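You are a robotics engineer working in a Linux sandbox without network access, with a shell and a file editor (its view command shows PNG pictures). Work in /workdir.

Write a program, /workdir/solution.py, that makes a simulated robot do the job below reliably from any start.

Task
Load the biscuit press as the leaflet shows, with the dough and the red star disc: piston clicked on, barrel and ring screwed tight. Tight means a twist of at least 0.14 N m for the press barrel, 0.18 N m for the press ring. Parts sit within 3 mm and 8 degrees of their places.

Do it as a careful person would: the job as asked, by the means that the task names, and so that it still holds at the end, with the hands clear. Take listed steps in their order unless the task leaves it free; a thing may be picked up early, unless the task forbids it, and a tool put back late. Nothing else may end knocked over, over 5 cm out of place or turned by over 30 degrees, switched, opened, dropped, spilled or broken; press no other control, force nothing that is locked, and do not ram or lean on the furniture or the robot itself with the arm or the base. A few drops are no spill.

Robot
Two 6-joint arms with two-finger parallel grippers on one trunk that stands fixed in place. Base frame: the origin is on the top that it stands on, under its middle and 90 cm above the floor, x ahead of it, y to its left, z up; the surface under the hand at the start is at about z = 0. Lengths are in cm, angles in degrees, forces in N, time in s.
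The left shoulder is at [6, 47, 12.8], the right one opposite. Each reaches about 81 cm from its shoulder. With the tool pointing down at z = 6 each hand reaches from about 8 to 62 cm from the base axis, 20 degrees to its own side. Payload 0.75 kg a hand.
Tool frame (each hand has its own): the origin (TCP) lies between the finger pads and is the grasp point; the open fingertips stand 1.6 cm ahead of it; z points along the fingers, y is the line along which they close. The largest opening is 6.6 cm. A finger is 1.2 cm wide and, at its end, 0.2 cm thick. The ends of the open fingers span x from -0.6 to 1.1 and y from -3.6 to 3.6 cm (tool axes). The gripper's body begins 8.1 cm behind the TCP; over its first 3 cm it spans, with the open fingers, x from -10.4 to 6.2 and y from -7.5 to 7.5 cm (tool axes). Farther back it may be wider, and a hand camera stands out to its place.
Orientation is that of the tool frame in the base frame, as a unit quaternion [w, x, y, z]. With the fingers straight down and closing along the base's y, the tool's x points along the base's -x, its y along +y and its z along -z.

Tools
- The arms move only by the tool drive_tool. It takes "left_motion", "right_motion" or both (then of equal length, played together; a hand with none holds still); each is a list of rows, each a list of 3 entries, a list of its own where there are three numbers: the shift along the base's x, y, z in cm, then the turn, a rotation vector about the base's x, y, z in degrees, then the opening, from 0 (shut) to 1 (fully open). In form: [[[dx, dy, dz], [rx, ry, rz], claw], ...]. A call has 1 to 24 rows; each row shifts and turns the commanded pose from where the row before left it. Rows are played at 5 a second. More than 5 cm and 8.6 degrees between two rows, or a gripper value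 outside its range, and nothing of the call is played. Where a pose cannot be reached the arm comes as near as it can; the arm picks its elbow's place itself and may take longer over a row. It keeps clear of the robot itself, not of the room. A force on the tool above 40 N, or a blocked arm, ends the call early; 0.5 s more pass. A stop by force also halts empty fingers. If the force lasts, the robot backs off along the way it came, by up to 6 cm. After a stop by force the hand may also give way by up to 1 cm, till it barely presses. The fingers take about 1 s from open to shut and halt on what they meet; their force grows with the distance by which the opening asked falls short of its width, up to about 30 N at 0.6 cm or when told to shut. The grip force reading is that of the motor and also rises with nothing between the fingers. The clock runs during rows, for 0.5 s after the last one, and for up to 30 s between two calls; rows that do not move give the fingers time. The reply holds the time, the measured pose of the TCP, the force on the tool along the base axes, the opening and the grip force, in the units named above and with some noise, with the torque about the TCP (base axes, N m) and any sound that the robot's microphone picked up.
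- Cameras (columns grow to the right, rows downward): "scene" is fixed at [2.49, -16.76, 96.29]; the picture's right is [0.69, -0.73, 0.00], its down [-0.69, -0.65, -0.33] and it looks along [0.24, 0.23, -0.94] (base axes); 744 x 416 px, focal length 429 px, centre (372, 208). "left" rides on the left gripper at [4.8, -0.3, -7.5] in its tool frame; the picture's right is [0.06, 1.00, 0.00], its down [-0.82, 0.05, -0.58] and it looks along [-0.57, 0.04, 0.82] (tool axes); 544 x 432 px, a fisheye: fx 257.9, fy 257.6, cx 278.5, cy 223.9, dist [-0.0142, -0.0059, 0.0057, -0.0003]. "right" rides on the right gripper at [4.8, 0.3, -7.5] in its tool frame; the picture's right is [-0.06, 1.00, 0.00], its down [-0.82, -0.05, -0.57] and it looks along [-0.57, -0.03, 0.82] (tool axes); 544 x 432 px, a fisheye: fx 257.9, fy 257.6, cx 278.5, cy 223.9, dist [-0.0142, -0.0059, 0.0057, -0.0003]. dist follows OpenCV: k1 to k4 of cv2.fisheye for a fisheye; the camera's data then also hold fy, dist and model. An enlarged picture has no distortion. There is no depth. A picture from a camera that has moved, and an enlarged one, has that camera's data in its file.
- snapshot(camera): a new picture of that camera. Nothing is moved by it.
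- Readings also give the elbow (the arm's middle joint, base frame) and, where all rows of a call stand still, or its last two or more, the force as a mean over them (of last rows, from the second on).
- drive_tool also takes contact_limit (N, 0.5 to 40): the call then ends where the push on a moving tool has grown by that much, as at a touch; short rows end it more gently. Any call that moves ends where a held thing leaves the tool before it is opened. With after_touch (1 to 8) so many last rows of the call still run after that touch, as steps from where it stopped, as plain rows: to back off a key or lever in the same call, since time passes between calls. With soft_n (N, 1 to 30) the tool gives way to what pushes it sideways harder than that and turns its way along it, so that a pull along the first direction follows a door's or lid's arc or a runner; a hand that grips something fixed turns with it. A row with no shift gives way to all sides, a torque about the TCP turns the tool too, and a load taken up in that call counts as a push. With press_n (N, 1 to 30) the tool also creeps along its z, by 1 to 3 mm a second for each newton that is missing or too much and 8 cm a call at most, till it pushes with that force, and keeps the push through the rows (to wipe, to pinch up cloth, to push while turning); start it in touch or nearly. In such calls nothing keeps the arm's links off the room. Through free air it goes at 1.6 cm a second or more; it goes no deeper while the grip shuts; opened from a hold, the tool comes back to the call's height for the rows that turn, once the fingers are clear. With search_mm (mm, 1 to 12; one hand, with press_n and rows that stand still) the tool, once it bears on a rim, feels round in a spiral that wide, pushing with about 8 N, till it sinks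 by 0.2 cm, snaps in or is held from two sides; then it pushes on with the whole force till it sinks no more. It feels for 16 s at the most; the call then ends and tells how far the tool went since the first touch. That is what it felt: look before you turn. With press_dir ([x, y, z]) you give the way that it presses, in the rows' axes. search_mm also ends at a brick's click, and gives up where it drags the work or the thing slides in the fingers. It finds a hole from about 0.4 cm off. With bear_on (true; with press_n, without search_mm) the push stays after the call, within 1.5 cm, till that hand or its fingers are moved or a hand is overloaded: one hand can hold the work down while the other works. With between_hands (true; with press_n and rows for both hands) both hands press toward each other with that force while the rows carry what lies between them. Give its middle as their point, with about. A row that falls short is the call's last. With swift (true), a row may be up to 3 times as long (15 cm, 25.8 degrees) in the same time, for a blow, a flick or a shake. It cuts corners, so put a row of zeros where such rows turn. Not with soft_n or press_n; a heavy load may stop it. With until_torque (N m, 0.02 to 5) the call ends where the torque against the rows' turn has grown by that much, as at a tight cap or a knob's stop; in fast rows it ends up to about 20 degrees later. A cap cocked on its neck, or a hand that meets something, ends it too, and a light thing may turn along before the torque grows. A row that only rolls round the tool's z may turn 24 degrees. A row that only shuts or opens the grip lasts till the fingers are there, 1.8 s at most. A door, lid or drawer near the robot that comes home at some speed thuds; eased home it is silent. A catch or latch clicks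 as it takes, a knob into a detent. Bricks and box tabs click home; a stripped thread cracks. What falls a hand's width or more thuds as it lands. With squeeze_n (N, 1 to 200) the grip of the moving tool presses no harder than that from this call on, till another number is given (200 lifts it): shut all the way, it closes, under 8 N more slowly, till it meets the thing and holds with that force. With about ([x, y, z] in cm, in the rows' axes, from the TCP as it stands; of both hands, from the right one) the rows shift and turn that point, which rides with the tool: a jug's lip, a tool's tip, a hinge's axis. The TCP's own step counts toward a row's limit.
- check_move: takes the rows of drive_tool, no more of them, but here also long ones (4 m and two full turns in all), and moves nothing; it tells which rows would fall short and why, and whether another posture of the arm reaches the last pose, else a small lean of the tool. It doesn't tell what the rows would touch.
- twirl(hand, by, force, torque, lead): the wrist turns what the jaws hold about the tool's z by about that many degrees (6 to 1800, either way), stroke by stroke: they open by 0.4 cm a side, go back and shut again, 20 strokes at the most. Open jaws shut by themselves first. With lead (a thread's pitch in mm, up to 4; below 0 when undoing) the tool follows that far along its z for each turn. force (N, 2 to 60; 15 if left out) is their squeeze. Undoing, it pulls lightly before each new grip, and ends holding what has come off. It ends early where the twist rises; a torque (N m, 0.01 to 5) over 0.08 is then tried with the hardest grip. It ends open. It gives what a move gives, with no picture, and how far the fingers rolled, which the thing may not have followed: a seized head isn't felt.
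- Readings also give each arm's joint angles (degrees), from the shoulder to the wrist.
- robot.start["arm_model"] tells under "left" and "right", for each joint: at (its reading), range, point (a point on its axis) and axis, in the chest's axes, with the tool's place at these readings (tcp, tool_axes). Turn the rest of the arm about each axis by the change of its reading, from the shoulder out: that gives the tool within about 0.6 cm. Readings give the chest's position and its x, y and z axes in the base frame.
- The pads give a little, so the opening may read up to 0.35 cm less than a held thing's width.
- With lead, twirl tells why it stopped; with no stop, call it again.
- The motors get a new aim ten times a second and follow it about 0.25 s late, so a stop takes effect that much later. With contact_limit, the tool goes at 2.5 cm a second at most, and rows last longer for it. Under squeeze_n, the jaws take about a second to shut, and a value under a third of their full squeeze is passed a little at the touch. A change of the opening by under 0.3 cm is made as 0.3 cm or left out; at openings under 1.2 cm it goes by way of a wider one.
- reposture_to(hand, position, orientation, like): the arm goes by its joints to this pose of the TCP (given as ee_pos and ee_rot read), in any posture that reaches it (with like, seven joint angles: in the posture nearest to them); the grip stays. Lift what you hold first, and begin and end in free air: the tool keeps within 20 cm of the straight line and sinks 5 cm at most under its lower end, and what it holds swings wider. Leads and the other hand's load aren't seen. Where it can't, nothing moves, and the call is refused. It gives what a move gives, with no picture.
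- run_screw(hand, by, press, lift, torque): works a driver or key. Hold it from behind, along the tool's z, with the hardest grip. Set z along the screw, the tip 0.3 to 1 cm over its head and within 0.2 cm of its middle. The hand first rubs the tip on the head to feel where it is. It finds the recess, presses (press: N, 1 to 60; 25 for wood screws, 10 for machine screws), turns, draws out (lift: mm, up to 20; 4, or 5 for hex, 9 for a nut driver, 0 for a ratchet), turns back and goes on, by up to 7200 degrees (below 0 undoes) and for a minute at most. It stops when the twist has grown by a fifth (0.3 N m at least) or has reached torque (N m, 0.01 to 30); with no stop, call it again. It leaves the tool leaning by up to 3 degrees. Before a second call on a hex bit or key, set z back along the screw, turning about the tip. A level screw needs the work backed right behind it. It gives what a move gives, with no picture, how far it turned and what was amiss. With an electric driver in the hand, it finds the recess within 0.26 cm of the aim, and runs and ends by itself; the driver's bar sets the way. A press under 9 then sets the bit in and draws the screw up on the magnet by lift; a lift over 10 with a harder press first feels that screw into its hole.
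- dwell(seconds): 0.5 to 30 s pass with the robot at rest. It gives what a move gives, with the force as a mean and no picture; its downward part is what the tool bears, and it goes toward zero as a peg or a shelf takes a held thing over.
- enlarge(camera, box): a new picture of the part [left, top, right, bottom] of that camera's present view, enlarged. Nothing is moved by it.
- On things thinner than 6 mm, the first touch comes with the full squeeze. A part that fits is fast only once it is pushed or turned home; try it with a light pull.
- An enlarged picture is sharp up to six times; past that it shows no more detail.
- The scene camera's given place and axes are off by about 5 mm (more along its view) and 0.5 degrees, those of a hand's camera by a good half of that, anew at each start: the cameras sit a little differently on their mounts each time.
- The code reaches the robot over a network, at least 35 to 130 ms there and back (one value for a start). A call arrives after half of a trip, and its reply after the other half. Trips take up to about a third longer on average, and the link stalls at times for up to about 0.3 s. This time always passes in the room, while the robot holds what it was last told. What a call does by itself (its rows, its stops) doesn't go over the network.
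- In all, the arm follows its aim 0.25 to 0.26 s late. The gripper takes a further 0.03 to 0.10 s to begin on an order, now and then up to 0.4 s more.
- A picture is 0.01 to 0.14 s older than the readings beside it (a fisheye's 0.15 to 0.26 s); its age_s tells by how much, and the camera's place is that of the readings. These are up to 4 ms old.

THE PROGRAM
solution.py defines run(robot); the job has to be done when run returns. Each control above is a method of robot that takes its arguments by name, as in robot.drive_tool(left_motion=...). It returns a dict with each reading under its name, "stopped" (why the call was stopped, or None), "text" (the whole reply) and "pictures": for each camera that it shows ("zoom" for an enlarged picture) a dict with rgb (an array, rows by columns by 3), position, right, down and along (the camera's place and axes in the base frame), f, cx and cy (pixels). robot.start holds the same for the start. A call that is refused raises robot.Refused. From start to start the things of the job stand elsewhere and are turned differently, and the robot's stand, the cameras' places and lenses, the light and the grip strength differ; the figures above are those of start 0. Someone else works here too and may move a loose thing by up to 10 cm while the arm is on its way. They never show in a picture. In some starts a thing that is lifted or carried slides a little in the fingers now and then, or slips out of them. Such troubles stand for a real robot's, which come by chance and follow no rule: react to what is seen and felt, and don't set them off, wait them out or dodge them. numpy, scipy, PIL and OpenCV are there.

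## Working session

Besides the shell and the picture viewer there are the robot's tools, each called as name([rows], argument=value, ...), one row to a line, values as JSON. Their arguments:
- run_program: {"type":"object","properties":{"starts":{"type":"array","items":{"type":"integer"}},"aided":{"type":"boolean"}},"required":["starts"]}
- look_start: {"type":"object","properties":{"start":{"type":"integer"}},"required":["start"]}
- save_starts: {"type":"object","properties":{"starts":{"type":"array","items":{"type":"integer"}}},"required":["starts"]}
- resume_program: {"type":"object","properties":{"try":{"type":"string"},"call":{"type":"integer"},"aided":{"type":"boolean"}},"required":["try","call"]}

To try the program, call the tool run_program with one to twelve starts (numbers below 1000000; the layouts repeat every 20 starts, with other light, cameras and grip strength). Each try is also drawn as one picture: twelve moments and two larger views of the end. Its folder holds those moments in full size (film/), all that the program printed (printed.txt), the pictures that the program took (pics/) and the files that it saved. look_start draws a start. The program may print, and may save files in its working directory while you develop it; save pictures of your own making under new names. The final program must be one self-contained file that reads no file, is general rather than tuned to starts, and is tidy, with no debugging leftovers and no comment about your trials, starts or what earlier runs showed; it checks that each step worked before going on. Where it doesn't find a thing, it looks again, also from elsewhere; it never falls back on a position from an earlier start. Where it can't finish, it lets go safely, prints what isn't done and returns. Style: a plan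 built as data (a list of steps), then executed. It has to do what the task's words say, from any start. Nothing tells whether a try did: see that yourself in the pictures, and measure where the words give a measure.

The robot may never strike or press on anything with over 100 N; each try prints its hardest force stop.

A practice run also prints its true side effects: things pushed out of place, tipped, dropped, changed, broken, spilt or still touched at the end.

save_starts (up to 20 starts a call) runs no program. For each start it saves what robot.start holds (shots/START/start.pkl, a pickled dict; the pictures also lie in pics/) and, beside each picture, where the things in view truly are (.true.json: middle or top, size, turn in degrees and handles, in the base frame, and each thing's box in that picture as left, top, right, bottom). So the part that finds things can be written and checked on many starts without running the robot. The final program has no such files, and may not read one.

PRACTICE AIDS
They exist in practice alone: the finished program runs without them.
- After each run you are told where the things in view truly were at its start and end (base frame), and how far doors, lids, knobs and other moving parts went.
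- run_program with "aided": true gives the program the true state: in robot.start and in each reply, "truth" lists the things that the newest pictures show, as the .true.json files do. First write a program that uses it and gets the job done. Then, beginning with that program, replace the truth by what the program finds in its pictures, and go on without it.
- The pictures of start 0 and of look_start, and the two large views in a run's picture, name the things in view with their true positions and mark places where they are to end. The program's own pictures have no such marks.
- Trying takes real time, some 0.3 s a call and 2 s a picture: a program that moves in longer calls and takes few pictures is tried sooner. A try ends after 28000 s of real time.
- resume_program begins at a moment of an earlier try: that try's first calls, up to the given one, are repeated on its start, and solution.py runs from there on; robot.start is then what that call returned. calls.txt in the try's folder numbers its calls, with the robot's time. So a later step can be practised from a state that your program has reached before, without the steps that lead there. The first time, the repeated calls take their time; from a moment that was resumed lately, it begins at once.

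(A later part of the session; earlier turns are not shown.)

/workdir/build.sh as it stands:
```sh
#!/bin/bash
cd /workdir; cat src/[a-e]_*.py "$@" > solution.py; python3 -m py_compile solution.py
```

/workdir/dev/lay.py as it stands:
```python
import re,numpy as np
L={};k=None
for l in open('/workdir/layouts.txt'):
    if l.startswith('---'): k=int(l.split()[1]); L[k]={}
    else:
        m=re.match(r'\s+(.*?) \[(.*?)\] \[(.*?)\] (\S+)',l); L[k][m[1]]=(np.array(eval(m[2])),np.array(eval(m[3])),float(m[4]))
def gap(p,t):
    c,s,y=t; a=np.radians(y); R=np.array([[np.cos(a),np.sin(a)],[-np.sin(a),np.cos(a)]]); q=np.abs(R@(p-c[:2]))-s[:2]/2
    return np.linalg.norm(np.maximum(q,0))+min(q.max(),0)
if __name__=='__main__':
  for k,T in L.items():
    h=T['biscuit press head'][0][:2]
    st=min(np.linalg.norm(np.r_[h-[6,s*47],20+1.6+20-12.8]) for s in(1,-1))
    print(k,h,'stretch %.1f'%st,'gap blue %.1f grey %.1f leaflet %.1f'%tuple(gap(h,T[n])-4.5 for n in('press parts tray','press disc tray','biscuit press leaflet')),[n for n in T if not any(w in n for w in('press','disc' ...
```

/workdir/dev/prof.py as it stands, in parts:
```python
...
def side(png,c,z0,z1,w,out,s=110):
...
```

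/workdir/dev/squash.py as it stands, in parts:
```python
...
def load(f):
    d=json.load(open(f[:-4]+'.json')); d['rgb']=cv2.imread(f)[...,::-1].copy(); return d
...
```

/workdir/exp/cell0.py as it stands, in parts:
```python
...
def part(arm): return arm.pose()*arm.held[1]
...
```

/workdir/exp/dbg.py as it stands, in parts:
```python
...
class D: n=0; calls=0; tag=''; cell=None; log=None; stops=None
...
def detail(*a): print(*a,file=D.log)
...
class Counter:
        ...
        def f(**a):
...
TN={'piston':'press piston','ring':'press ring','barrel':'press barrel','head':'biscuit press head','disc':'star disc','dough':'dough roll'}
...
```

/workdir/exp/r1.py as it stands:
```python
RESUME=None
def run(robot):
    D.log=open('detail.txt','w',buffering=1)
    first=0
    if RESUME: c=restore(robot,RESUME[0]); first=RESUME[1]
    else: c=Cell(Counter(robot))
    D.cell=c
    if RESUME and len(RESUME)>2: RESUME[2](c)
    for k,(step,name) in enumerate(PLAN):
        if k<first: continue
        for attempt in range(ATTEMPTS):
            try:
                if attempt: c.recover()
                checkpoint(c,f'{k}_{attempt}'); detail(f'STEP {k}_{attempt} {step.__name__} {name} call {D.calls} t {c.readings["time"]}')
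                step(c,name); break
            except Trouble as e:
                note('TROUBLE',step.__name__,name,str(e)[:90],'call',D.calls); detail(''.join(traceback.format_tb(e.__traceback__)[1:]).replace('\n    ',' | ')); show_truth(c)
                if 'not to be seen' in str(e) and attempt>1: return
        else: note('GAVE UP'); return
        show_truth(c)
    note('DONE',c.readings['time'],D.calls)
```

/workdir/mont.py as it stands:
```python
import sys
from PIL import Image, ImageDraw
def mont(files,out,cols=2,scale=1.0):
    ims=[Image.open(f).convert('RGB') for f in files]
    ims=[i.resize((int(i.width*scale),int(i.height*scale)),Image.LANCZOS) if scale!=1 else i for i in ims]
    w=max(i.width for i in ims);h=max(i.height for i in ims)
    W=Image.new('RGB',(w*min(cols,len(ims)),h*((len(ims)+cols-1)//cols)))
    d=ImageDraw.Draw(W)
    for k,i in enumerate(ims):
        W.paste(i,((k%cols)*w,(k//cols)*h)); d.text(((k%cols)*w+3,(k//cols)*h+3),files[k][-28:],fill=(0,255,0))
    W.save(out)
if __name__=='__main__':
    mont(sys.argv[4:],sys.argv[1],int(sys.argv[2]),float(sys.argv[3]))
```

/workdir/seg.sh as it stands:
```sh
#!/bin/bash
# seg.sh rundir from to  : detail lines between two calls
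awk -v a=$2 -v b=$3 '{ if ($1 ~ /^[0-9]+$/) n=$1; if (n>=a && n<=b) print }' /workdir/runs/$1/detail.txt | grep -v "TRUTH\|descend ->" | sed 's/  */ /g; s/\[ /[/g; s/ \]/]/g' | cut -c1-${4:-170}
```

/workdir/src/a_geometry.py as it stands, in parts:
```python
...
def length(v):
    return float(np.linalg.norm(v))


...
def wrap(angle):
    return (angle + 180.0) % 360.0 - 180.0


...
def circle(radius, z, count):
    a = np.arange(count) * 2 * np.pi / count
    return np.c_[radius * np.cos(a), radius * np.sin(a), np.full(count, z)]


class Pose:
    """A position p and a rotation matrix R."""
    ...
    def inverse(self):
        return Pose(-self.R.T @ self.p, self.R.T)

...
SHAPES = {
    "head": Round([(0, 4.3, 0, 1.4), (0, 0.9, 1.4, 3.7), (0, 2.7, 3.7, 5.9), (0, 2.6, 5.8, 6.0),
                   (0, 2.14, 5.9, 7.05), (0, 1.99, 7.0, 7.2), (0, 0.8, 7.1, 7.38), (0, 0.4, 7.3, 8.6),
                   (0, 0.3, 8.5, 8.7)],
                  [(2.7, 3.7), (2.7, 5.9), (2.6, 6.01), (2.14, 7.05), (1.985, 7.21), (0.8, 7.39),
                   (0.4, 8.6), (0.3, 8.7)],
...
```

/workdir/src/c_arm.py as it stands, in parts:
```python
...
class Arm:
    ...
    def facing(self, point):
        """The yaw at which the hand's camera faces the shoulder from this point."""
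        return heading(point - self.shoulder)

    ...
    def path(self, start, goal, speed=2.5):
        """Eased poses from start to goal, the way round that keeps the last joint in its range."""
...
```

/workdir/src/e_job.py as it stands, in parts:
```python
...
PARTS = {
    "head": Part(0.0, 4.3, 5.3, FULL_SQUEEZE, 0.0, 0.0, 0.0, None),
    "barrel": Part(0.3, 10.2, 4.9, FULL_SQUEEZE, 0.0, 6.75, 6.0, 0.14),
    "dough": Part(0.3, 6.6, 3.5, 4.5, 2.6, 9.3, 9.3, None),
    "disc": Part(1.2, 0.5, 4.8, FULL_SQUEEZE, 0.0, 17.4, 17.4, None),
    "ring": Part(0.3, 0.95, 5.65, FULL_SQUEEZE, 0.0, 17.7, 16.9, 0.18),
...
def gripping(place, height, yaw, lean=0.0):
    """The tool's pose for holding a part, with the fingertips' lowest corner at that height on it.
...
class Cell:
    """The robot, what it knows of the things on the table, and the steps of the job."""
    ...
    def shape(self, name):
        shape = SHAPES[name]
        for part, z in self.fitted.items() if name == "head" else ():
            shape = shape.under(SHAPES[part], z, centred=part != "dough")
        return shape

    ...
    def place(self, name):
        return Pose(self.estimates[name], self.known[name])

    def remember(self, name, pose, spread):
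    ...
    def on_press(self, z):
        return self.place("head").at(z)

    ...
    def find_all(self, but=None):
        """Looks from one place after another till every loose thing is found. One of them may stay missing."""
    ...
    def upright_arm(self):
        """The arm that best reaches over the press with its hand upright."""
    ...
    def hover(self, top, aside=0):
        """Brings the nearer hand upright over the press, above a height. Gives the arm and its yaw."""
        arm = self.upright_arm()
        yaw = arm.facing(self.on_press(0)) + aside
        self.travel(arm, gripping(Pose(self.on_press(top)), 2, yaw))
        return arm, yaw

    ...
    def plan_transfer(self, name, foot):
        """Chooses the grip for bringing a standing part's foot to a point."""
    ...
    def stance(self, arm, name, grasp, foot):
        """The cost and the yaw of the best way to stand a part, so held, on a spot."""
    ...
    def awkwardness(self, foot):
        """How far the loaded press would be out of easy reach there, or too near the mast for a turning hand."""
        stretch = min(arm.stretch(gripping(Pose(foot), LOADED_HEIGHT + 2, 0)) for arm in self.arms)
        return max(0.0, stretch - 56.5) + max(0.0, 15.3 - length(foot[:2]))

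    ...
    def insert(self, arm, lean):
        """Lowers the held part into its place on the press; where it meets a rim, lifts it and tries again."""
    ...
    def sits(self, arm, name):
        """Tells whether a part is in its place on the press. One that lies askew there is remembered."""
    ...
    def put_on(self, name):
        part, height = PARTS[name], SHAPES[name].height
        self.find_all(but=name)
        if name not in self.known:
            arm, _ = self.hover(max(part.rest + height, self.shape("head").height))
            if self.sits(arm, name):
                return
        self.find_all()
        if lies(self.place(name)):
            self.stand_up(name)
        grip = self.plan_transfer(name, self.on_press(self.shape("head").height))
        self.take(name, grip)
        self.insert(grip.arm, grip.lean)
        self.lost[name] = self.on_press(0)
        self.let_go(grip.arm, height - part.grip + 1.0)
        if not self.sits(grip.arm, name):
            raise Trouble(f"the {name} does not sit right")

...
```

```bash
cd /workdir && python3 - <<'E'
s=open('src/e_job.py').read()
s=s.replace('''        part, height = PARTS[name], SHAPES[name].height
        self.find_all(but=name)
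        if name not in self.known and self.sits(self.hover(max(part.rest + height, self.shape("head").height))[0], name):
            return
''','''        part, height = PARTS[name], SHAPES[name].height
        self.find_all(but=name)
        if name not in self.known:
            arm, _ = self.hover(max(part.rest + height, self.shape("head").height))
            if self.sits(arm, name):
                return
''')
open('src/e_job.py','w').write(s)
E
cat > dev/plan_test.py <<'E'
import sys,pickle,time,numpy as np
sys.path.insert(0,'/workdir'); sys.path.insert(0,'/workdir/dev'); import solution as S
from lay import L
S.D.log=open('/dev/null','w')
def cell(n):
    class Rb: start=pickle.load(open(f'/workdir/shots/{n}/start.pkl','rb'))
    c=S.Cell(Rb)
    for k,t in S.TN.items():
        ce,sz,_=L[n][t]; c.remember(k,S.Pose([ce[0],ce[1],ce[2]-sz[2]/2]),0.1); c.spots[k]=c.estimates[k]
    return c
def show(g,c,k): return '%s %s aside %.0f lean %d cost %.1f'%(k,g.arm.side[0],S.wrap(g.yaw-g.arm.facing(g.place.p)),g.lean,g.cost)
if __name__=='__main__':
  for n in map(int,sys.argv[1:]):
    c=cell(n); t0=time.time(); out=[]
    first=c.spots['head']
    spots = first + np.vstack([S.circle(radius, 0, 16) for radius in (0, 1.4, 2.8)])
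    spot = min(spots, key=lambda spot: c.awkwardness(spot) + S.length(spot - first) / 10)
    a0,a1=c.awkwardness(first),c.awkwardness(spot)
    if a0>a1+.7:
        g=c.plan_transfer('head',spot); gr=S.gripping(S.Pose([0,0,0]),4.3,0,g.lean).inverse()
        out.append(show(g,c,'head')+' to %s stance %.1f %.0f'%(spot[:2].round(1),*c.stance(g.arm,'head',gr,spot))); c.remember('head',S.Pose(spot),.1)
    for k in('piston','barrel','dough','disc','ring'):
        try: out.append(show(c.plan_transfer(k,c.on_press(c.shape('head').height)),c,k))
        except S.Trouble as e: out.append(str(e))
        del c.known[k]; c.fitted[k]=S.PARTS[k].seat
    print(n,first[:2],'awk %.1f %.1f'%(a0,a1),c.upright_arm().side,'%.1fs'%(time.time()-t0),' | '.join(out))
E
./build.sh exp/dbg.py exp/r1.py; python3 dev/plan_test.py $(seq 0 19)
```

```text
0 [22.4 -5.9] awk 0.0 0.0 right 1.4s piston l aside -15 lean 18 cost 10.1 | barrel l aside 0 lean 31 cost 11.6 | dough r aside 0 lean 18 cost 11.0 | disc r aside 0 lean 10 cost 9.3 | ring l aside 30 lean 31 cost 9.6
1 [13.9 -2.2] awk 1.2 0.0 right 1.7s head r aside 0 lean 0 cost 11.8 to [15.2 -2.7] stance 0.0 78 | piston l aside 45 lean 18 cost 11.5 | barrel l aside 0 lean 18 cost 10.0 | dough r aside 0 lean 18 cost 9.4 | disc r aside 0 lean 10 cost 8.2 | ring l aside 0 lean 18 cost 7.0
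2 [18. -5.] awk 0.0 0.0 right 1.4s piston l aside 30 lean 37 cost 14.1 | barrel l aside 0 lean 25 cost 10.8 | dough r aside 0 lean 18 cost 8.4 | disc r aside 0 lean 0 cost 7.0 | ring l aside 15 lean 25 cost 8.6
3 [18.4  0.6] awk 0.0 0.0 left 1.4s piston l aside 45 lean 31 cost 10.8 | barrel l aside 0 lean 18 cost 10.0 | dough r aside 0 lean 25 cost 11.2 | disc r aside 0 lean 18 cost 9.8 | ring l aside 0 lean 18 cost 6.3
4 [22.7 -3.4] awk 0.0 0.0 right 1.5s piston l aside 0 lean 18 cost 8.5 | barrel l aside 0 lean 25 cost 10.2 | dough r aside 0 lean 18 cost 9.7 | disc r aside 0 lean 10 cost 8.2 | ring l aside 15 lean 25 cost 7.2
5 [18.   0.9] awk 0.0 0.0 left 1.5s piston l aside 0 lean 0 cost 8.4 | barrel l aside 0 lean 18 cost 9.9 | dough r aside 0 lean 25 cost 10.9 | disc r aside 0 lean 18 cost 9.8 | ring l aside 0 lean 18 cost 6.6
6 [19.7 -4.3] awk 0.0 0.0 right 1.5s piston l aside 0 lean 25 cost 12.1 | barrel l aside 0 lean 25 cost 11.8 | dough r aside 0 lean 18 cost 9.2 | disc r aside 0 lean 10 cost 7.9 | ring l aside -15 lean 25 cost 8.7
7 [23.2  2.7] awk 0.0 0.0 left 1.4s piston l aside 45 lean 25 cost 10.4 | barrel l aside 0 lean 18 cost 10.1 | dough r aside 0 lean 31 cost 11.2 | disc r aside 0 lean 25 cost 10.0 | ring l aside 0 lean 18 cost 6.7
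8 [24.2 -9.9] awk 0.0 0.0 right 1.3s piston l aside 45 lean 43 cost 14.6 | barrel l aside 0 lean 37 cost 12.9 | dough r aside 0 lean 10 cost 10.5 | disc r aside 0 lean 0 cost 8.2 | ring l aside 30 lean 37 cost 10.5
9 [27.3  1.3] awk 1.9 0.0 left 1.6s head l aside 0 lean 10 cost 13.2 to [26.2  3.9] stance 0.0 -65 | piston l aside -45 lean 0 cost 8.7 | barrel l aside 0 lean 18 cost 10.1 | dough r aside -15 lean 37 cost 11.4 | disc r aside 0 lean 25 cost 9.7 | ring l aside 0 lean 18 cost 6.7
10 [19.  -1.2] awk 0.0 0.0 right 1.5s piston l aside -45 lean 0 cost 11.6 | barrel l aside 0 lean 18 cost 10.9 | dough r aside 0 lean 25 cost 10.5 | disc r aside 0 lean 10 cost 8.7 | ring l aside 0 lean 18 cost 8.2
11 [15.6 -3. ] awk 0.0 0.0 right 1.6s piston l aside 30 lean 18 cost 10.6 | barrel l aside 0 lean 25 cost 9.8 | dough r aside 0 lean 18 cost 9.3 | disc r aside 0 lean 10 cost 8.2 | ring l aside 0 lean 18 cost 6.8
12 [21.1 -8.2] awk 0.0 0.0 right 1.4s piston l aside 45 lean 31 cost 14.4 | barrel l aside 0 lean 37 cost 11.3 | dough r aside 0 lean 10 cost 9.0 | disc r aside -15 lean 0 cost 7.5 | ring l aside -15 lean 43 cost 8.6
13 [20.1 -0.6] awk 0.2 0.0 right 1.5s piston l aside 45 lean 37 cost 12.1 | barrel l aside 0 lean 18 cost 10.4 | dough r aside 0 lean 25 cost 9.8 | disc r aside 0 lean 18 cost 8.6 | ring l aside 0 lean 18 cost 7.4
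14 [18.5  0.5] awk 0.0 0.0 left 1.5s piston l aside -45 lean 0 cost 8.8 | barrel l aside 0 lean 18 cost 9.8 | dough r aside 0 lean 25 cost 9.6 | disc r aside 0 lean 18 cost 8.6 | ring l aside 0 lean 18 cost 7.1
15 [30.5 -8.6] awk 0.0 0.0 right 1.2s piston l aside 15 lean 25 cost 15.1 | barrel l aside -15 lean 43 cost 13.3 | dough r aside 0 lean 18 cost 10.6 | disc r aside 0 lean 10 cost 8.4 | ring l aside -30 lean 43 cost 10.9
16 [28.  -6.8] awk 0.0 0.0 right 1.4s piston l aside 15 lean 25 cost 11.3 | barrel l aside 0 lean 37 cost 12.3 | dough r aside 0 lean 18 cost 9.8 | disc r aside 0 lean 10 cost 7.7 | ring l aside 30 lean 37 cost 10.0
17 [22.7  0.1] awk 1.4 0.0 right 1.6s head l aside 0 lean 0 cost 12.9 to [20.1 -1. ] stance 0.0 -74 | piston l aside 30 lean 31 cost 11.5 | barrel l aside 0 lean 18 cost 11.6 | dough r aside 0 lean 25 cost 11.1 | disc r aside 0 lean 18 cost 9.4 | ring l aside 0 lean 18 cost 7.9
18 [25.6 -4.8] awk 0.0 0.0 right 1.4s piston l aside 30 lean 18 cost 13.3 | barrel l aside 0 lean 31 cost 11.6 | dough r aside 0 lean 18 cost 9.2 | disc r aside 0 lean 10 cost 7.7 | ring l aside 30 lean 31 cost 10.0
19 [24.6  8.3] awk 0.0 0.0 left 1.3s piston l aside -60 lean 0 cost 8.0 | barrel l aside 0 lean 0 cost 9.4 | dough r aside 30 lean 43 cost 13.6 | disc r aside 30 lean 37 cost 12.1 | ring l aside 0 lean 0 cost 5.9
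```

run_program(starts=[49,41,37,55], aided=true)

```text
start 49: the program ran to its end; ended at 873 s after 788 calls; force stops 0; side effects: none; picture: runs/029_start49/film.png
truly, at the start (base frame, cm): biscuit press head middle [27.3, 1.3, 4.4], turned 129.0 degrees; dough roll middle [29.7, -15.2, 4.3], turned -167.0 degrees; star disc middle [20.8, -14.2, 1.9], turned -81.0 degrees; press piston middle [21.0, 19.5, 1.3], turned -90.0 degrees; press barrel middle [31.0, 24.0, 6.4], turned -90.0 degrees; press ring middle [21.0, 28.5, 1.3], turned -90.0 degrees; bar disc middle [32.3, -22.1, 1.9], turned -81.0 degrees; biscuit press leaflet middle [51.3, 16.3, 13.3], turned -95.0 degrees; press disc tray middle [26.5, -18.2, 0.7], turned -81.0 degrees; flower disc middle [22.4, -23.7, 1.9], turned -81.0 degrees; press parts tray middle [26.0, 24.0, 0.6], turned -90.0 degrees; chopping board middle [60.0, -32.0, 0.7], turned 90.0 degrees
truly, at the end (base frame, cm): biscuit press head middle [28.5, 5.0, 4.4], turned 107.0 degrees; dough roll middle [28.3, 4.8, 13.2], turned -152.0 degrees; star disc middle [28.6, 4.9, 17.9], turned -62.0 degrees; press piston middle [28.5, 4.9, 8.4], turned -56.0 degrees; press barrel middle [28.5, 4.9, 12.0], turned 49.0 degrees; press ring middle [28.5, 4.9, 17.8], turned 63.0 degrees; flower disc middle [22.4, -23.7, 1.9], turned -81.0 degrees; press parts tray middle [26.0, 24.0, 0.6], turned -90.0 degrees; bar disc middle [32.3, -22.1, 1.9], turned -81.0 degrees; press disc tray middle [26.5, -18.2, 0.7], turned -81.0 degrees; biscuit press leaflet middle [51.3, 16.3, 13.3], turned -95.0 degrees; chopping board middle [60.0, -32.0, 0.7], turned 90.0 degrees
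   set_down -> ok
   TEXT 179 ['heard: snap']
   tighten barrel free 0.03 n 7 N 18.7 T 0.291
   tighten ring free 0.04 n 3 N 4.5 T 0.233 0.409
DONE 873.0 788

start 41: the program ran to its end; ended at 906 s after 819 calls; force stops 0; side effects: none; picture: runs/029_start41/film.png
truly, at the start (base frame, cm): biscuit press head middle [13.9, -2.2, 4.4], turned -75.0 degrees; dough roll middle [22.3, -18.2, 4.3], turned 18.0 degrees; star disc middle [16.0, -18.2, 1.9], turned -90.0 degrees; press piston middle [20.2, 16.2, 1.3], turned 17.0 degrees; press barrel middle [28.1, 21.6, 6.4], turned -102.0 degrees; press ring middle [17.7, 25.0, 1.3], turned -170.0 degrees; bar disc middle [26.0, -27.8, 1.9], turned -90.0 degrees; press disc tray middle [21.0, -23.0, 0.7], turned -90.0 degrees; biscuit press leaflet middle [50.2, 8.4, 13.3], turned -92.0 degrees; flower disc middle [16.0, -27.8, 1.9], turned -90.0 degrees; press parts tray middle [23.2, 22.6, 0.6], turned -102.0 degrees; chopping board middle [55.0, -37.0, 0.7], turned 90.0 degrees
truly, at the end (base frame, cm): biscuit press head middle [16.2, -1.6, 4.4], turned -168.0 degrees; dough roll middle [16.2, -1.4, 13.2], turned 15.0 degrees; star disc middle [16.2, -1.5, 17.9], turned -98.0 degrees; press piston middle [16.2, -1.6, 8.4], turned -128.0 degrees; press barrel middle [16.2, -1.6, 12.0], turned -43.0 degrees; press ring middle [16.2, -1.6, 17.8], turned -40.0 degrees; bar disc middle [26.0, -27.8, 1.9], turned -90.0 degrees; flower disc middle [16.0, -27.8, 1.9], turned -90.0 degrees; press parts tray middle [23.2, 22.6, 0.6], turned -102.0 degrees; press disc tray middle [21.0, -23.0, 0.7], turned -90.0 degrees; chopping board middle [55.0, -37.0, 0.7], turned 90.0 degrees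; biscuit press leaflet middle [50.2, 8.4, 13.3], turned -92.0 degrees
TROUBLE put_on piston the piston is not where it was call 34
   find piston: err 0.6 at [22.0, 18.7, 1.3] tilt 0
   TEXT 121 ['heard: snap']
   set_down -> ok
   tighten barrel free 0.05 n 8 N 16.2 T 0.272 0.298 0.297 0.358
   tighten ring free 0.03 n 5 N 6.9 T 0.348 0.480
DONE 906.4 819

start 37: the program ran to its end; ended at 880 s after 786 calls; force stops 0; side effects: none; picture: runs/029_start37/film.png
truly, at the start (base frame, cm): biscuit press head middle [22.7, 0.1, 4.4], turned -128.0 degrees; dough roll middle [35.5, -20.1, 4.3], turned 7.0 degrees; star disc middle [25.8, -18.2, 1.9], turned -90.0 degrees; press piston middle [28.6, 13.7, 1.3], turned 62.0 degrees; press barrel middle [36.0, 19.3, 6.4], turned -87.0 degrees; press ring middle [24.0, 24.4, 1.3], turned 108.0 degrees; press disc tray middle [30.8, -23.0, 0.7], turned -90.0 degrees; bar disc middle [35.7, -27.9, 1.9], turned -90.0 degrees; flower disc middle [25.7, -27.8, 1.9], turned -90.0 degrees; press parts tray middle [31.0, 19.0, 0.6], turned -87.0 degrees; biscuit press leaflet middle [63.5, 7.7, 13.3], turned -94.0 degrees
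truly, at the end (base frame, cm): biscuit press head middle [19.7, 0.3, 4.4], turned 138.0 degrees; dough roll middle [19.6, 0.3, 13.2], turned 5.0 degrees; star disc middle [19.8, 0.2, 17.9], turned -108.0 degrees; press piston middle [19.7, 0.2, 8.4], turned -78.0 degrees; press barrel middle [19.7, 0.2, 12.0], turned -29.0 degrees; press ring middle [19.7, 0.2, 17.8], turned -133.0 degrees; flower disc middle [25.7, -27.8, 1.9], turned -90.0 degrees; bar disc middle [35.7, -27.9, 1.9], turned -90.0 degrees; press disc tray middle [30.8, -23.0, 0.7], turned -90.0 degrees; press parts tray middle [30.9, 19.1, 0.6], turned -87.0 degrees
truly, parts that move: label drawer slides from 0 (shut) to 240 (open) mm: 0 at the start, 0 to 0 on the way, 0 at the end
   set_down -> ok
   TEXT 175 ['heard: snap']
   tighten barrel free 0.06 n 7 N 19.1 T 0.325
   tighten ring free 0.04 n 2 N 4.1 T 0.306 0.533
DONE 880.0 786

start 55: the program ran to its end; ended at 539 s after 520 calls; force stops 0; side effects: bp barrel is still touched; picture: runs/029_start55/film.png
truly, at the start (base frame, cm): biscuit press head middle [30.5, -8.6, 4.4], turned 70.0 degrees; dough roll middle [36.0, -23.2, 4.3], turned -90.0 degrees; star disc middle [26.0, -23.2, 1.9], turned -90.0 degrees; press piston middle [29.3, 10.4, 1.3], turned -109.0 degrees; press barrel middle [38.2, 14.1, 6.4], turned -91.0 degrees; press ring middle [28.3, 18.8, 1.3], turned -91.0 degrees; bar disc middle [36.0, -32.8, 1.9], turned -90.0 degrees; press parts tray middle [33.2, 14.2, 0.6], turned -91.0 degrees; press disc tray middle [31.0, -28.0, 0.7], turned -90.0 degrees; flower disc middle [26.0, -32.8, 1.9], turned -90.0 degrees; biscuit press leaflet middle [59.5, 1.3, 13.3], turned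 -81.0 degrees; chopping board middle [65.0, -42.0, 0.7], turned 90.0 degrees
truly, at the end (base frame, cm): biscuit press head middle [30.5, -8.6, 4.4], turned 70.0 degrees; dough roll middle [36.0, -23.2, 4.3], turned -90.0 degrees; star disc middle [26.0, -23.2, 1.9], turned -90.0 degrees; press piston middle [30.5, -8.6, 8.4], turned -135.0 degrees; press barrel middle [30.0, -8.4, 20.9], turned -99.0 degrees; press ring middle [28.3, 18.8, 1.3], turned -91.0 degrees; flower disc middle [26.0, -32.8, 1.9], turned -90.0 degrees; bar disc middle [36.0, -32.8, 1.9], turned -90.0 degrees; press disc tray middle [31.0, -28.0, 0.7], turned -90.0 degrees; press parts tray middle [33.2, 14.2, 0.6], turned -91.0 degrees; biscuit press leaflet middle [59.5, 1.3, 13.3], turned -81.0 degrees
   TEXT 115 ['heard: snap']
TROUBLE put_on barrel the head is not where it was call 166
   set_down -> ok
   find head: err 0.3 at [30.5, -8.6, 4.4] tilt 0
TROUBLE put_on barrel the head is not where it was call 229
   set_down -> ok
   find head: err 0.3 at [30.5, -8.6, 4.4] tilt 0
TROUBLE put_on barrel the head is not where it was call 301
   set_down -> ok
   find head: err 0.2 at [30.5, -8.6, 4.4] tilt 0
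TROUBLE put_on barrel the head is not where it was call 375
   set_down -> ok
   find head: err 0.2 at [30.5, -8.6, 4.4] tilt 0
TROUBLE put_on barrel the head is not where it was call 442
   set_down -> ok
   find head: err 0.2 at [30.5, -8.6, 4.4] tilt 0
TROUBLE put_on barrel the head is not where it was call 519
GAVE UP
```

```bash
cd /workdir; ./seg.sh 029_start55 140 170 200; grep -n "sight\|check_grip" runs/029_start55/detail.txt | grep "\[" | sed 's/  */ /g' | cut -c1-170 | sed -n 10,45p
```

```text
 140 take.descend l n1 t140 [37.53 14.92 14.85] lean [-24.14 24.77] roll -0 N 2.6 T -0.10 w 6.59 g 0
 [25] sight mid [37.89 14.62 6.94] moved [-0.01 0.02 0.03] tilt [0.28 -0.06] match 0.80 seen 0.97
 142 take.descend l n2 t141 [37.52 15.03 14.38] lean [-24.17 24.84] roll 0 N 2.6 T -0.08 w 6.59 g 0
 143 take.descend l n2 t142 [37.58 15.04 13.93] lean [-23.64 24.82] roll 1 N 3.0 T 0.10 w 6.59 g 0
 144 take.descend l n2 t143 [37.79 15.02 13.67] lean [-24.39 24.57] roll -1 N 3.7 T 0.08 w 6.59 g 0
 145 take.descend l n2 t144 [37.45 14.89 13.32] lean [-24.1 24.75] roll 0 N 3.1 T -0.06 w 6.59 g 0
 146 take.descend l n2 t145 [37.46 14.89 12.79] lean [-23.84 24.61] roll -0 N 3.7 T 0.07 w 6.59 g 0
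 147 take.descend l n2 t146 [37.47 14.92 12.51] lean [-24.03 24.66] roll -0 N 3.4 T -0.04 w 6.59 g 0
 148 take.descend l n1 t147 [37.55 14.91 12.15] lean [-23.94 24.57] roll 0 N 3.5 T -0.09 w 6.59 g 0
 149 take.descend l n1 t148 [37.63 15.04 11.95] lean [-24.46 24.53] roll -1 N 3.0 T 0.10 w 6.59 g 0
 150 take.descend l n1 t148 [37.53 14.96 11.93] lean [-24.12 24.83] roll 1 N 1.0 T -0.03 w 6.59 g 0
 151 take.set_opening l n3 t150 [37.55 15. 11.91] lean [-24.09 24.85] roll 1 N 2.4 T -0.09 w 4.94 g 33
 152 take.rise l n2 t151 [37.49 15.05 11.94] lean [-23.79 24.61] roll 1 N -2.4 T 0.04 w 4.94 g 32 foot [37.79 14.71 0.07]
 153 take.rise l n2 t152 [37.46 15.1 11.94] lean [-23.66 24.42] roll 1 N -4.1 T -0.08 w 4.94 g 33 foot [37.71 14.8 0.07]
 154 take.rise l n2 t153 [37.43 15.08 11.96] lean [-23.41 24.47] roll 1 N -6.7 T -0.05 w 4.94 g 33 foot [37.63 14.78 0.09]
 155 take.rise l n2 t154 [37.58 15.1 12.26] lean [-24.14 24.57] roll 0 N -6.6 T -0.04 w 4.94 g 32 foot [37.95 14.75 0.39]
 156 take.rise l n2 t155 [37.71 14.96 12.84] lean [-24.4 24.99] roll 0 N -8.4 T -0.09 w 4.94 g 33 foot [38.14 14.5 0.98]
 157 take.rise l n2 t156 [37.56 15.01 13.36] lean [-24.04 24.7] roll 1 N -7.2 T -0.08 w 4.94 g 33 foot [37.94 14.65 1.49]
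 [26] check_grip mid [37.97 14.64 8.43] moved [0.05 -0.05 0.05] tilt [-0.48 0.32] match 0.76 seen 1.00
 159 go.move l n3 t157 [37.8 14.86 16.83] lean [-24.01 24.68] roll 1 N -7.6 T 0.03 w 4.94 g 33 foot [38.27 14.38 5.01]
 160 go.move l n12 t160 [30.81 -7.86 26.97] lean [-15.41 31.53] roll -2 N 1.7 T -0.01 w 4.94 g 33 foot [31.27 -8.57 15.16]
 161 go.move l n2 t161 [30.26 -7.79 26.66] lean [-14.29 31.04] roll -2 N 1.3 T 0.01 w 4.94 g 32 foot [30.52 -8.33 14.84]
 [27] sight mid [30.3 -7.76 8.02] moved [-0.16 0.54 0.7] tilt [2.11 -1.53] match 0.66 seen 0.08
 163 insert.descend l n3 t162 [29.95 -7.72 23.78] lean [-13.07 29.78] roll -1 N -7.8 T -0.08 w 4.94 g 33 foot [29.99 -7.9 11.94]
 164 insert.descend l n2 t164 [30.04 -7.38 24.09] lean [-13.85 31.25] roll -1 N -6.7 T 0.00 w 4.94 g 33 foot [30.29 -7.93 12.27]
 [28] check_grip mid [30.24 -7.79 19.17] moved [-0. -0. 0.] tilt [-0.16 0.19] match 0.73 seen 1.00
 [29] sight_top mid [29.92 -7.5 7.91] moved [-0.41 0.36 -0.2] tilt [0.07 0.06] match 0.38 seen 0.14
TROUBLE put_on barrel the head is not where it was call 166
 File "solution.py", line 1343, in put_on | self.insert(grip.arm, grip.lean) | ~~~~~~~~~~~^^^^^^^^^^^^^^^^^^^^^
 File "solution.py", line 1225, in insert | entered = self.enter(arm, self.sight_top(arm).shifted(miss), rotation) | ~~~~~~~~~~~~~~^^^^^
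 File "solution.py", line 954, in sight_top | raise self.lose("head")

 stance barrel -> cost 0.0 yaw -46
 168 go.move l n11 t167 [36.66 15.31 18.12] lean [-23.15 24.96] roll 1 N -7.0 T -0.04 w 4.94 g 33 foot [36.97 14.82 6.3]
 169 go.move l n2 t168 [37.19 14.98 17.71] lean [-24.41 25.11] roll -1 N 2.5 T 0.06 w 4.94 g 32 foot [37.71 14.33 5.9]
 170 go.move l n3 t169 [37.16 14.76 14.05] lean [-24.06 24.26] roll -2 N 2.6 T 0.10 w 4.94 g 33 foot [37.63 14.37 2.23]
 [30] check_grip mid [37.54 14.39 9.11] moved [0. 0. 0.] tilt [-0.41 -0.09] match 0.76 seen 1.00
137: [23] sight_top mid [30.39 -8.33 8.28] moved [0.02 0.02 0.09] tilt [0.47 0.31] match 0.61 seen 1.00
184: [24] sight mid [37.96 14.47 7.13] moved [ 0.22 -0.08 0.32] tilt [0.27 0.02] match 0.79 seen 1.00
192: [25] sight mid [37.89 14.62 6.94] moved [-0.01 0.02 0.03] tilt [ 0.28 -0.06] match 0.80 seen 0.97
210: [26] check_grip mid [37.97 14.64 8.43] moved [ 0.05 -0.05 0.05] tilt [-0.48 0.32] match 0.76 seen 1.00
214: [27] sight mid [30.3 -7.76 8.02] moved [-0.16 0.54 0.7 ] tilt [ 2.11 -1.53] match 0.66 seen 0.08
218: [28] check_grip mid [30.24 -7.79 19.17] moved [-0. -0. 0.] tilt [-0.16 0.19] match 0.73 seen 1.00
219: [29] sight_top mid [29.92 -7.5 7.91] moved [-0.41 0.36 -0.2 ] tilt [0.07 0.06] match 0.38 seen 0.14
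235: [30] check_grip mid [37.54 14.39 9.11] moved [0. 0. 0.] tilt [-0.41 -0.09] match 0.76 seen 1.00
253: [31] sight mid [37.7 14.41 6.65] moved [ 0.17 0.08 -0.3 ] tilt [ 0.43 -0.37] match 0.79 seen 1.00
271: [33] sight mid [37.79 14.22 6.77] moved [ 0.02 -0.02 -0.05] tilt [ 0.18 -0.06] match 0.77 seen 0.87
278: [34] sight mid [37.73 14.25 6.75] moved [-0.08 0.05 -0.09] tilt [0.18 0.02] match 0.82 seen 0.87
295: [35] check_grip mid [37.81 14.12 8.34] moved [-0. -0.13 0.1 ] tilt [-0.77 0.84] match 0.77 seen 1.00
299: [36] sight mid [30.26 -8.45 7.33] moved [0. 0. 0.] tilt [0. 0.] match 0.00 seen 0.00
315: [37] check_grip mid [37.49 14.27 10. ] moved [ 0. 0. -0.] tilt [-1.35 0.85] match 0.75 seen 1.00
342: [38] sight mid [37.6 14.32 6.91] moved [ 0.07 -0.01 -0.04] tilt [-0.16 -0.08] match 0.83 seen 0.95
359: [40] sight mid [37.57 14.24 6.86] moved [-0.01 -0.09 -0.03] tilt [0.11 0.03] match 0.79 seen 0.89
366: [41] sight mid [37.66 14.33 6.93] moved [ 0.02 0.04 -0.01] tilt [0.25 0.06] match 0.83 seen 0.85
383: [42] check_grip mid [37.71 14.39 8.37] moved [ 0.02 -0.15 0.05] tilt [-0.58 1.04] match 0.77 seen 1.00
388: [43] sight mid [30.28 -8.47 7.32] moved [0. 0. 0.] tilt [0. 0.] match 0.00 seen 0.00
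404: [44] check_grip mid [37.49 14.52 9.9 ] moved [ 0. 0.01 -0. ] tilt [-1.15 0.73] match 0.77 seen 1.00
431: [45] sight mid [37.52 14.33 7.04] moved [-0.02 0. 0.09] tilt [-0.03 -0.02] match 0.83 seen 0.89
449: [47] sight mid [37.58 14.33 6.94] moved [ 0.06 0. -0.09] tilt [-0.05 -0.11] match 0.72 seen 0.88
457: [48] sight mid [37.53 14.25 7.01] moved [-0.01 -0.04 -0.02] tilt [0.03 0.1 ] match 0.83 seen 0.87
474: [49] check_grip mid [37.66 14.34 8.47] moved [-0.01 -0.08 0.03] tilt [-0.56 0.35] match 0.76 seen 1.00
479: [50] sight mid [30.29 -8.5 7.33] moved [0. 0. 0.] tilt [0. 0.] match 0.00 seen 0.00
495: [51] check_grip mid [37.62 14.42 9.97] moved [ 0. 0. -0.] tilt [-1.21 0.89] match 0.75 seen 1.00
516: [52] sight mid [37.5 14.36 7.02] moved [-0.03 0.03 0.07] tilt [-0.15 -0.01] match 0.81 seen 0.95
534: [54] sight mid [37.45 14.34 6.94] moved [-0.03 -0.02 -0.04] tilt [0.11 0.01] match 0.77 seen 0.87
541: [55] sight mid [37.57 14.38 6.92] moved [ 0.05 0.04 -0.07] tilt [ 0.05 -0. ] match 0.82 seen 0.88
559: [56] check_grip mid [37.49 14.2 8.53] moved [-0.01 -0.17 0.05] tilt [-0.43 1.1 ] match 0.77 seen 1.00
563: [57] sight mid [30.31 -8.52 7.32] moved [0. 0. 0.] tilt [0. 0.] match 0.00 seen 0.00
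579: [58] check_grip mid [37.4 14.45 9.39] moved [-0.01 0.04 -0.51] tilt [-0.88 0.24] match 0.75 seen 0.99
608: [59] sight mid [37.87 14.23 7.09] moved [ 0.34 -0.11 0.14] tilt [-0.85 1.68] match 0.60 seen 0.88
626: [61] sight mid [37.92 14.11 7.02] moved [ 0.05 -0.11 -0.08] tilt [ 0.01 -0.02] match 0.77 seen 0.88
635: [62] sight mid [37.88 14.05 7.05] moved [-0.03 -0.08 0.01] tilt [0.01 0.22] match 0.83 seen 0.88
653: [63] check_grip mid [37.98 14.22 8.49] moved [-0.01 -0.03 0.02] tilt [-0.38 0.45] match 0.77 seen 1.00
```

```bash
cd /workdir/runs/029_start55 && python3 ../../mont.py /tmp/m.png 4 0.7 o027*.jpg o028*.jpg o029*.jpg o036*.jpg; cd /workdir; for r in 023_start4{2,3,4,5,6,7} 029_start{49,41,37}; do [ -d runs/$r ] && echo $r $(grep "plan_transfer barrel\|best_grip barrel" runs/$r/detail.txt | head -1 | sed 's/.*lean/lean/') $(awk '/put_on barrel/{f=1} f&&/sight_top/{print $(NF-2),$NF; exit}' runs/$r/detail.txt); done
```

```text
023_start42 lean 25 cost 10.8 0.63 0.66
023_start44 lean 25 cost 10.3 0.55 0.69
023_start45 lean 18 cost 9.8 0.56 0.69
023_start46 lean 25 cost 11.6 0.53 0.67
023_start47 lean 18 cost 10.1 0.51 0.69
029_start49 lean 18 cost 10.1 0.48 0.69
029_start41 lean 18 cost 10.0 0.61 0.69
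029_start37 lean 18 cost 11.4 0.53 0.71
```

View /tmp/m.png

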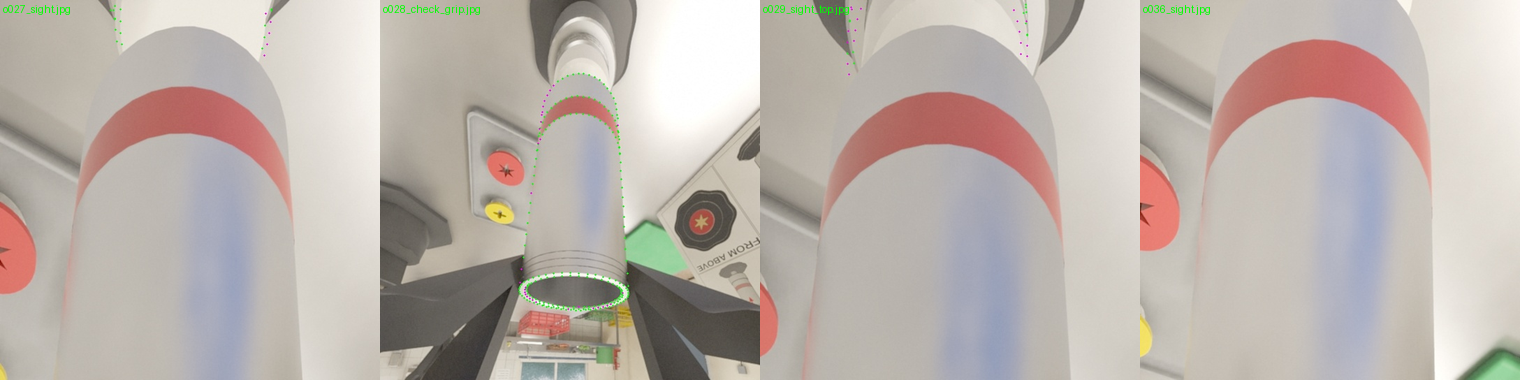

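```bash
cd /workdir; f=""; for r in 029_start{49,41,37} 023_start42; do for p in barrel dough; do n=$(awk "/put_on $p/{f=1} f&&/sight_top/{gsub(/[][]/,\"\",\$1); printf \"%03d\",\$1; exit}" runs/$r/detail.txt); f="$f runs/$r/o${n}_sight_top.jpg"; echo $r $p $(grep "plan_transfer $p\|best_grip $p" runs/$r/detail.txt | head -1 | sed 's/.*lean/lean/') $(awk "/put_on $p/{f=1} f&&/sight_top/{print; exit}" runs/$r/detail.txt); done; done; python3 mont.py /tmp/m.png 4 0.7 $f
```

```text
029_start49 barrel lean 18 cost 10.1 [43] sight_top mid [28.16 4.57 8.31] moved [ 0.04 -0. 0.2 ] tilt [-0.16 0.2 ] match 0.48 seen 0.69
029_start49 dough lean 37 cost 11.5 [63] sight_top mid [28.39 4.44 17.93] moved [ 0.04 0.01 -0.03] tilt [ 0.08 -0.14] match 0.75 seen 0.70
029_start41 barrel lean 18 cost 10.0 [32] sight_top mid [15.78 -1.08 8.21] moved [-0.01 0.04 0.09] tilt [0.07 0.16] match 0.61 seen 0.69
029_start41 dough lean 25 cost 9.6 [52] sight_top mid [15.9 -1.04 17.97] moved [-0.04 0.04 -0. ] tilt [-0.02 -0.01] match 0.72 seen 0.69
029_start37 barrel lean 18 cost 11.4 [31] sight_top mid [21.86 -0.99 8.3 ] moved [-0.05 0.09 0.18] tilt [-0.08 0.11] match 0.53 seen 0.71
029_start37 dough lean 25 cost 11.1 [51] sight_top mid [20.65 -0.21 17.95] moved [-0.04 -0.01 -0.01] tilt [-0.22 -0.02] match 0.70 seen 0.71
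023_start42 barrel lean 25 cost 10.8 [25] sight_top mid [17.86 -4.81 8.2 ] moved [0.03 0.06 0.09] tilt [ 0.14 -0.22] match 0.63 seen 0.66
023_start42 dough lean 18 cost 8.4 [45] sight_top mid [18.14 -5.09 17.97] moved [ 0.03 0.01 -0. ] tilt [ 0.02 -0. ] match 0.70 seen 0.72
```

View /tmp/m.png

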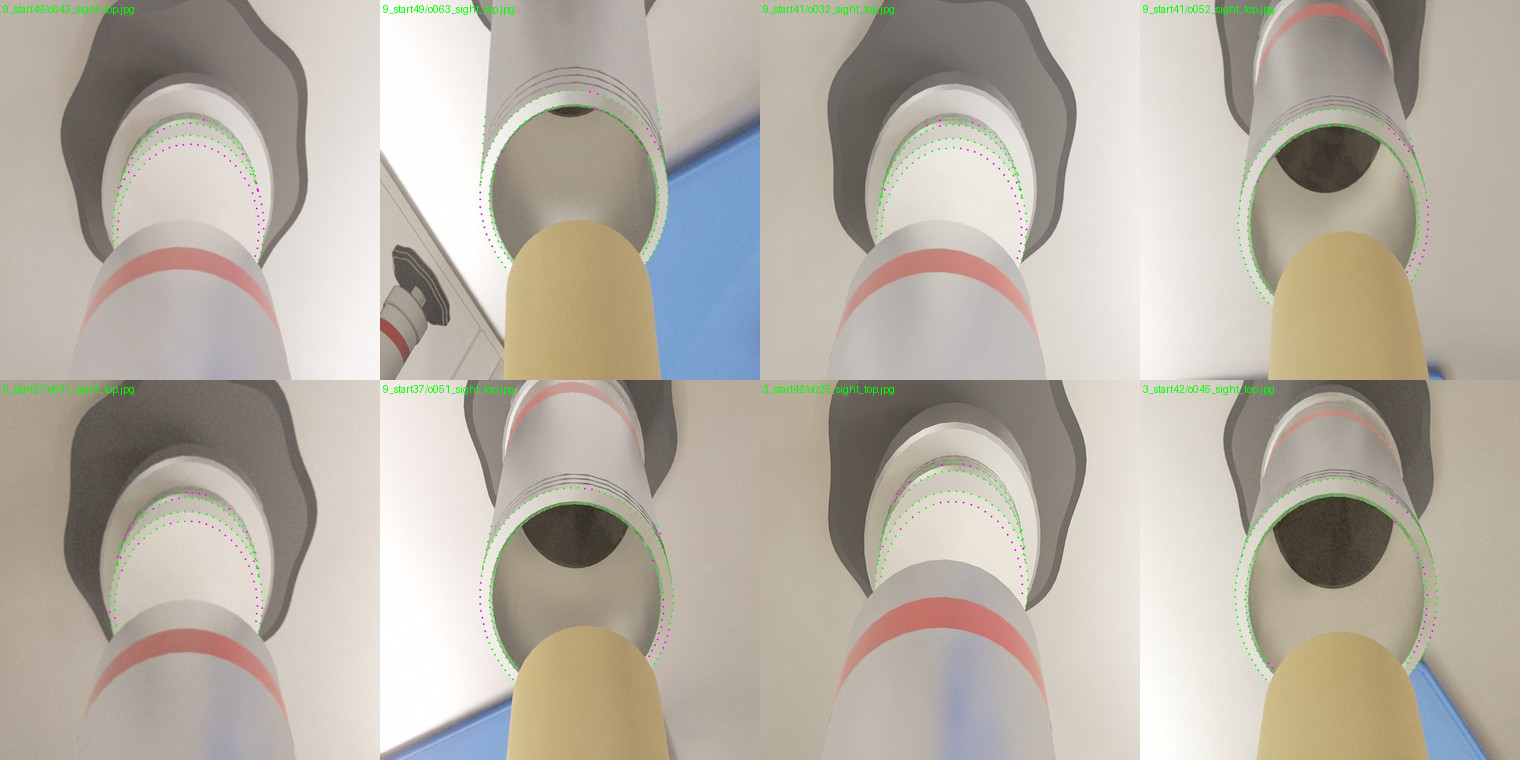

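```bash
cd /workdir; cat > dev/matches.py <<'E'
import sys,re,glob,collections,numpy as np
M=collections.defaultdict(list)
for pat in sys.argv[1:]:
  for d in sorted(glob.glob(f'/workdir/runs/{pat}*/detail.txt')):
    step=''
    for l in open(d):
        if l.startswith('STEP'): step=' '.join(l.split()[2:4])
        m=re.search(r'\[(\d+)\] (\w+) mid.*match (\S+) seen (\S+)',l)
        if m: M[step,m[2]].append((float(m[3]),float(m[4]),d.split('/')[-2][-9:]+':'+m[1]))
for k,v in M.items():
    a=np.array([x[0] for x in v]); v=sorted(v)
    print('%-24s %-15s n %3d med %.2f p10 %.2f'%(*k,len(a),np.median(a),np.percentile(a,10)),' '.join('%.2f/%.1f(%s)'%x for x in v[:3] if x[0]<.56))
E
python3 dev/matches.py 023 029_start{49,41,37}; for r in 029_start{49,37,41}; do echo $r; grep "^STEP\|TRUTH  head" runs/$r/detail.txt | awk '/STEP/{s=$3" "$4} /TRUTH/{printf "%s %s%s y%s | ",s,$3,$4,$7}'; echo; done
```

```text
prepare cameras          calibrate_mount n  16 med 0.96 p10 0.94 
put_on piston            confirm         n  67 med 0.77 p10 0.68 0.00/0.0(3_start47:7) 0.00/0.0(3_start47:8) 0.21/1.0(3_start46:9)
put_on piston            sight           n  36 med 0.79 p10 0.67 0.10/1.0(9_start41:10) 0.47/1.0(9_start49:17)
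put_on piston            check_grip      n  54 med 0.55 p10 0.24 0.13/0.9(3_start49:20) 0.19/0.9(3_start44:20) 0.19/1.0(3_start49:21)
put_on piston            sight_top       n  12 med 0.77 p10 0.68 
put_on piston            sight_on_press  n  11 med 0.69 p10 0.54 0.51/1.0(9_start49:34) 0.54/1.0(3_start45:23)
click piston             sight           n  11 med 0.61 p10 0.58 0.55/1.0(3_start40:24)
click piston             sight_on_press  n  11 med 0.54 p10 0.51 0.51/1.0(3_start47:19) 0.51/1.0(9_start49:36) 0.52/1.0(3_start49:25)
click piston             sight_top       n  11 med 0.54 p10 0.50 0.50/1.0(3_start49:26) 0.50/1.0(9_start49:37) 0.52/1.0(3_start47:20)
put_on barrel            sight           n  33 med 0.75 p10 0.64 
put_on barrel            check_grip      n  22 med 0.81 p10 0.71 
put_on barrel            sight_top       n  11 med 0.55 p10 0.50 0.48/0.7(9_start49:43) 0.50/0.7(3_start49:32) 0.51/0.7(3_start47:26)
put_on barrel            sight_on_press  n  11 med 0.78 p10 0.74 
screw barrel             sight           n  39 med 0.73 p10 0.70 
screw barrel             sight_on_press  n  51 med 0.72 p10 0.66 0.09/0.8(3_start41:36) 0.09/0.8(3_start41:47)
screw barrel             sight_top       n  39 med 0.71 p10 0.65 0.09/0.8(3_start41:37) 0.10/0.8(3_start41:48)
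tighten barrel           sight           n  11 med 0.74 p10 0.72 
tighten barrel           sight_on_press  n  11 med 0.73 p10 0.66 
tighten barrel           sight_top       n  11 med 0.73 p10 0.65 
put_on dough             sight           n  32 med 0.80 p10 0.73 
put_on dough             check_grip      n  31 med 0.84 p10 0.78 
put_on dough             confirm         n   1 med 0.45 p10 0.45 0.45/1.0(3_start40:50)
screw barrel             confirm         n   2 med 0.74 p10 0.71 
put_on dough             sight_top       n  10 med 0.70 p10 0.65 
put_on dough             sight_on_press  n  10 med 0.84 p10 0.82 
put_on disc              sight           n  34 med 0.85 p10 0.61 0.52/1.0(3_start42:51)
put_on disc              check_grip      n  24 med 0.86 p10 0.83 
put_on disc              sight_top       n  12 med 0.56 p10 0.52 0.50/0.8(3_start46:57) 0.52/0.8(3_start47:54) 0.54/0.7(3_start42:53)
put_on disc              sight_on_press  n  11 med 0.88 p10 0.77 
put_on ring              sight           n  30 med 0.73 p10 0.70 
put_on ring              check_grip      n  20 med 0.71 p10 0.67 
put_on ring              sight_top       n  10 med 0.60 p10 0.56 0.55/0.8(9_start37:66)
put_on ring              sight_on_press  n  10 med 0.71 p10 0.68 
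screw ring               sight           n  29 med 0.74 p10 0.70 
screw ring               sight_on_press  n  38 med 0.67 p10 0.64 0.16/0.8(3_start41:89)
screw ring               sight_top       n  29 med 0.65 p10 0.62 0.13/0.7(3_start41:90)
screw ring               confirm         n   1 med 0.76 p10 0.76 
hold_and_tighten ring    sight           n  30 med 0.75 p10 0.60 
hold_and_tighten ring    sight_on_press  n  10 med 0.65 p10 0.64 
hold_and_tighten ring    sight_top       n  10 med 0.74 p10 0.71 
calibrate cameras        calibrate_mount n   6 med 0.95 p10 0.94 
stand head               confirm         n  22 med 0.76 p10 0.72 
stand head               sight           n   9 med 0.80 p10 0.61 
stand head               check_grip      n   6 med 0.75 p10 0.73 
029_start49
calibrate cameras [27.3,1.3, y129.0 | stand head [27.7,4.3, y131.0 | put_on piston [27.8,4.2, y131.0 | click piston [27.8,4.3, y130.0 | stand head [27.8,4.3, y130.0 | put_on barrel [27.8,4.3, y130.0 | screw barrel [28.0,4.3, y119.0 | tighten barrel [28.0,4.4, y119.0 | put_on dough [28.0,4.3, y119.0 | put_on disc [28.0,4.4, y118.0 | put_on ring [28.1,4.4, y119.0 | screw ring [28.4,4.8, y107.0 | hold_and_tighten ring [28.5,4.9, y107.0 | clear_away hands [28.5,5.0, y107.0 | 
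029_start37
calibrate cameras [22.7,0.1, y-128.0 | stand head [22.0,-1.2, y-128.0 | put_on piston [22.0,-1.1, y-128.0 | click piston [22.0,-1.1, y-128.0 | stand head [22.0,-1.1, y-128.0 | put_on barrel [22.0,-1.1, y-128.0 | screw barrel [20.7,-0.5, y179.0 | tighten barrel [20.7,0.0, y172.0 | put_on dough [20.7,0.0, y172.0 | put_on disc [20.7,0.0, y172.0 | put_on ring [20.7,0.0, y172.0 | screw ring [19.7,0.4, y138.0 | hold_and_tighten ring [19.7,0.3, y138.0 | clear_away hands [19.7,0.3, y138.0 | 
029_start41
calibrate cameras [13.9,-2.2, y-75.0 | stand head [13.9,-2.2, y-75.0 | put_on piston [13.9,-2.2, y-75.0 | put_on piston [13.9,-2.3, y-76.0 | click piston [13.9,-2.3, y-76.0 | stand head [15.7,-1.3, y-77.0 | put_on barrel [15.7,-1.3, y-77.0 | screw barrel [15.6,-1.3, y-131.0 | tighten barrel [15.7,-1.4, y-150.0 | put_on dough [15.7,-1.4, y-150.0 | put_on disc [15.7,-1.4, y-150.0 | put_on ring [15.7,-1.3, y-149.0 | screw ring [16.1,-1.4, y-166.0 | hold_and_tighten ring [16.2,-1.6, y-168.0 | clear_away hands [16.2,-1.6, y-168.0 | 
```

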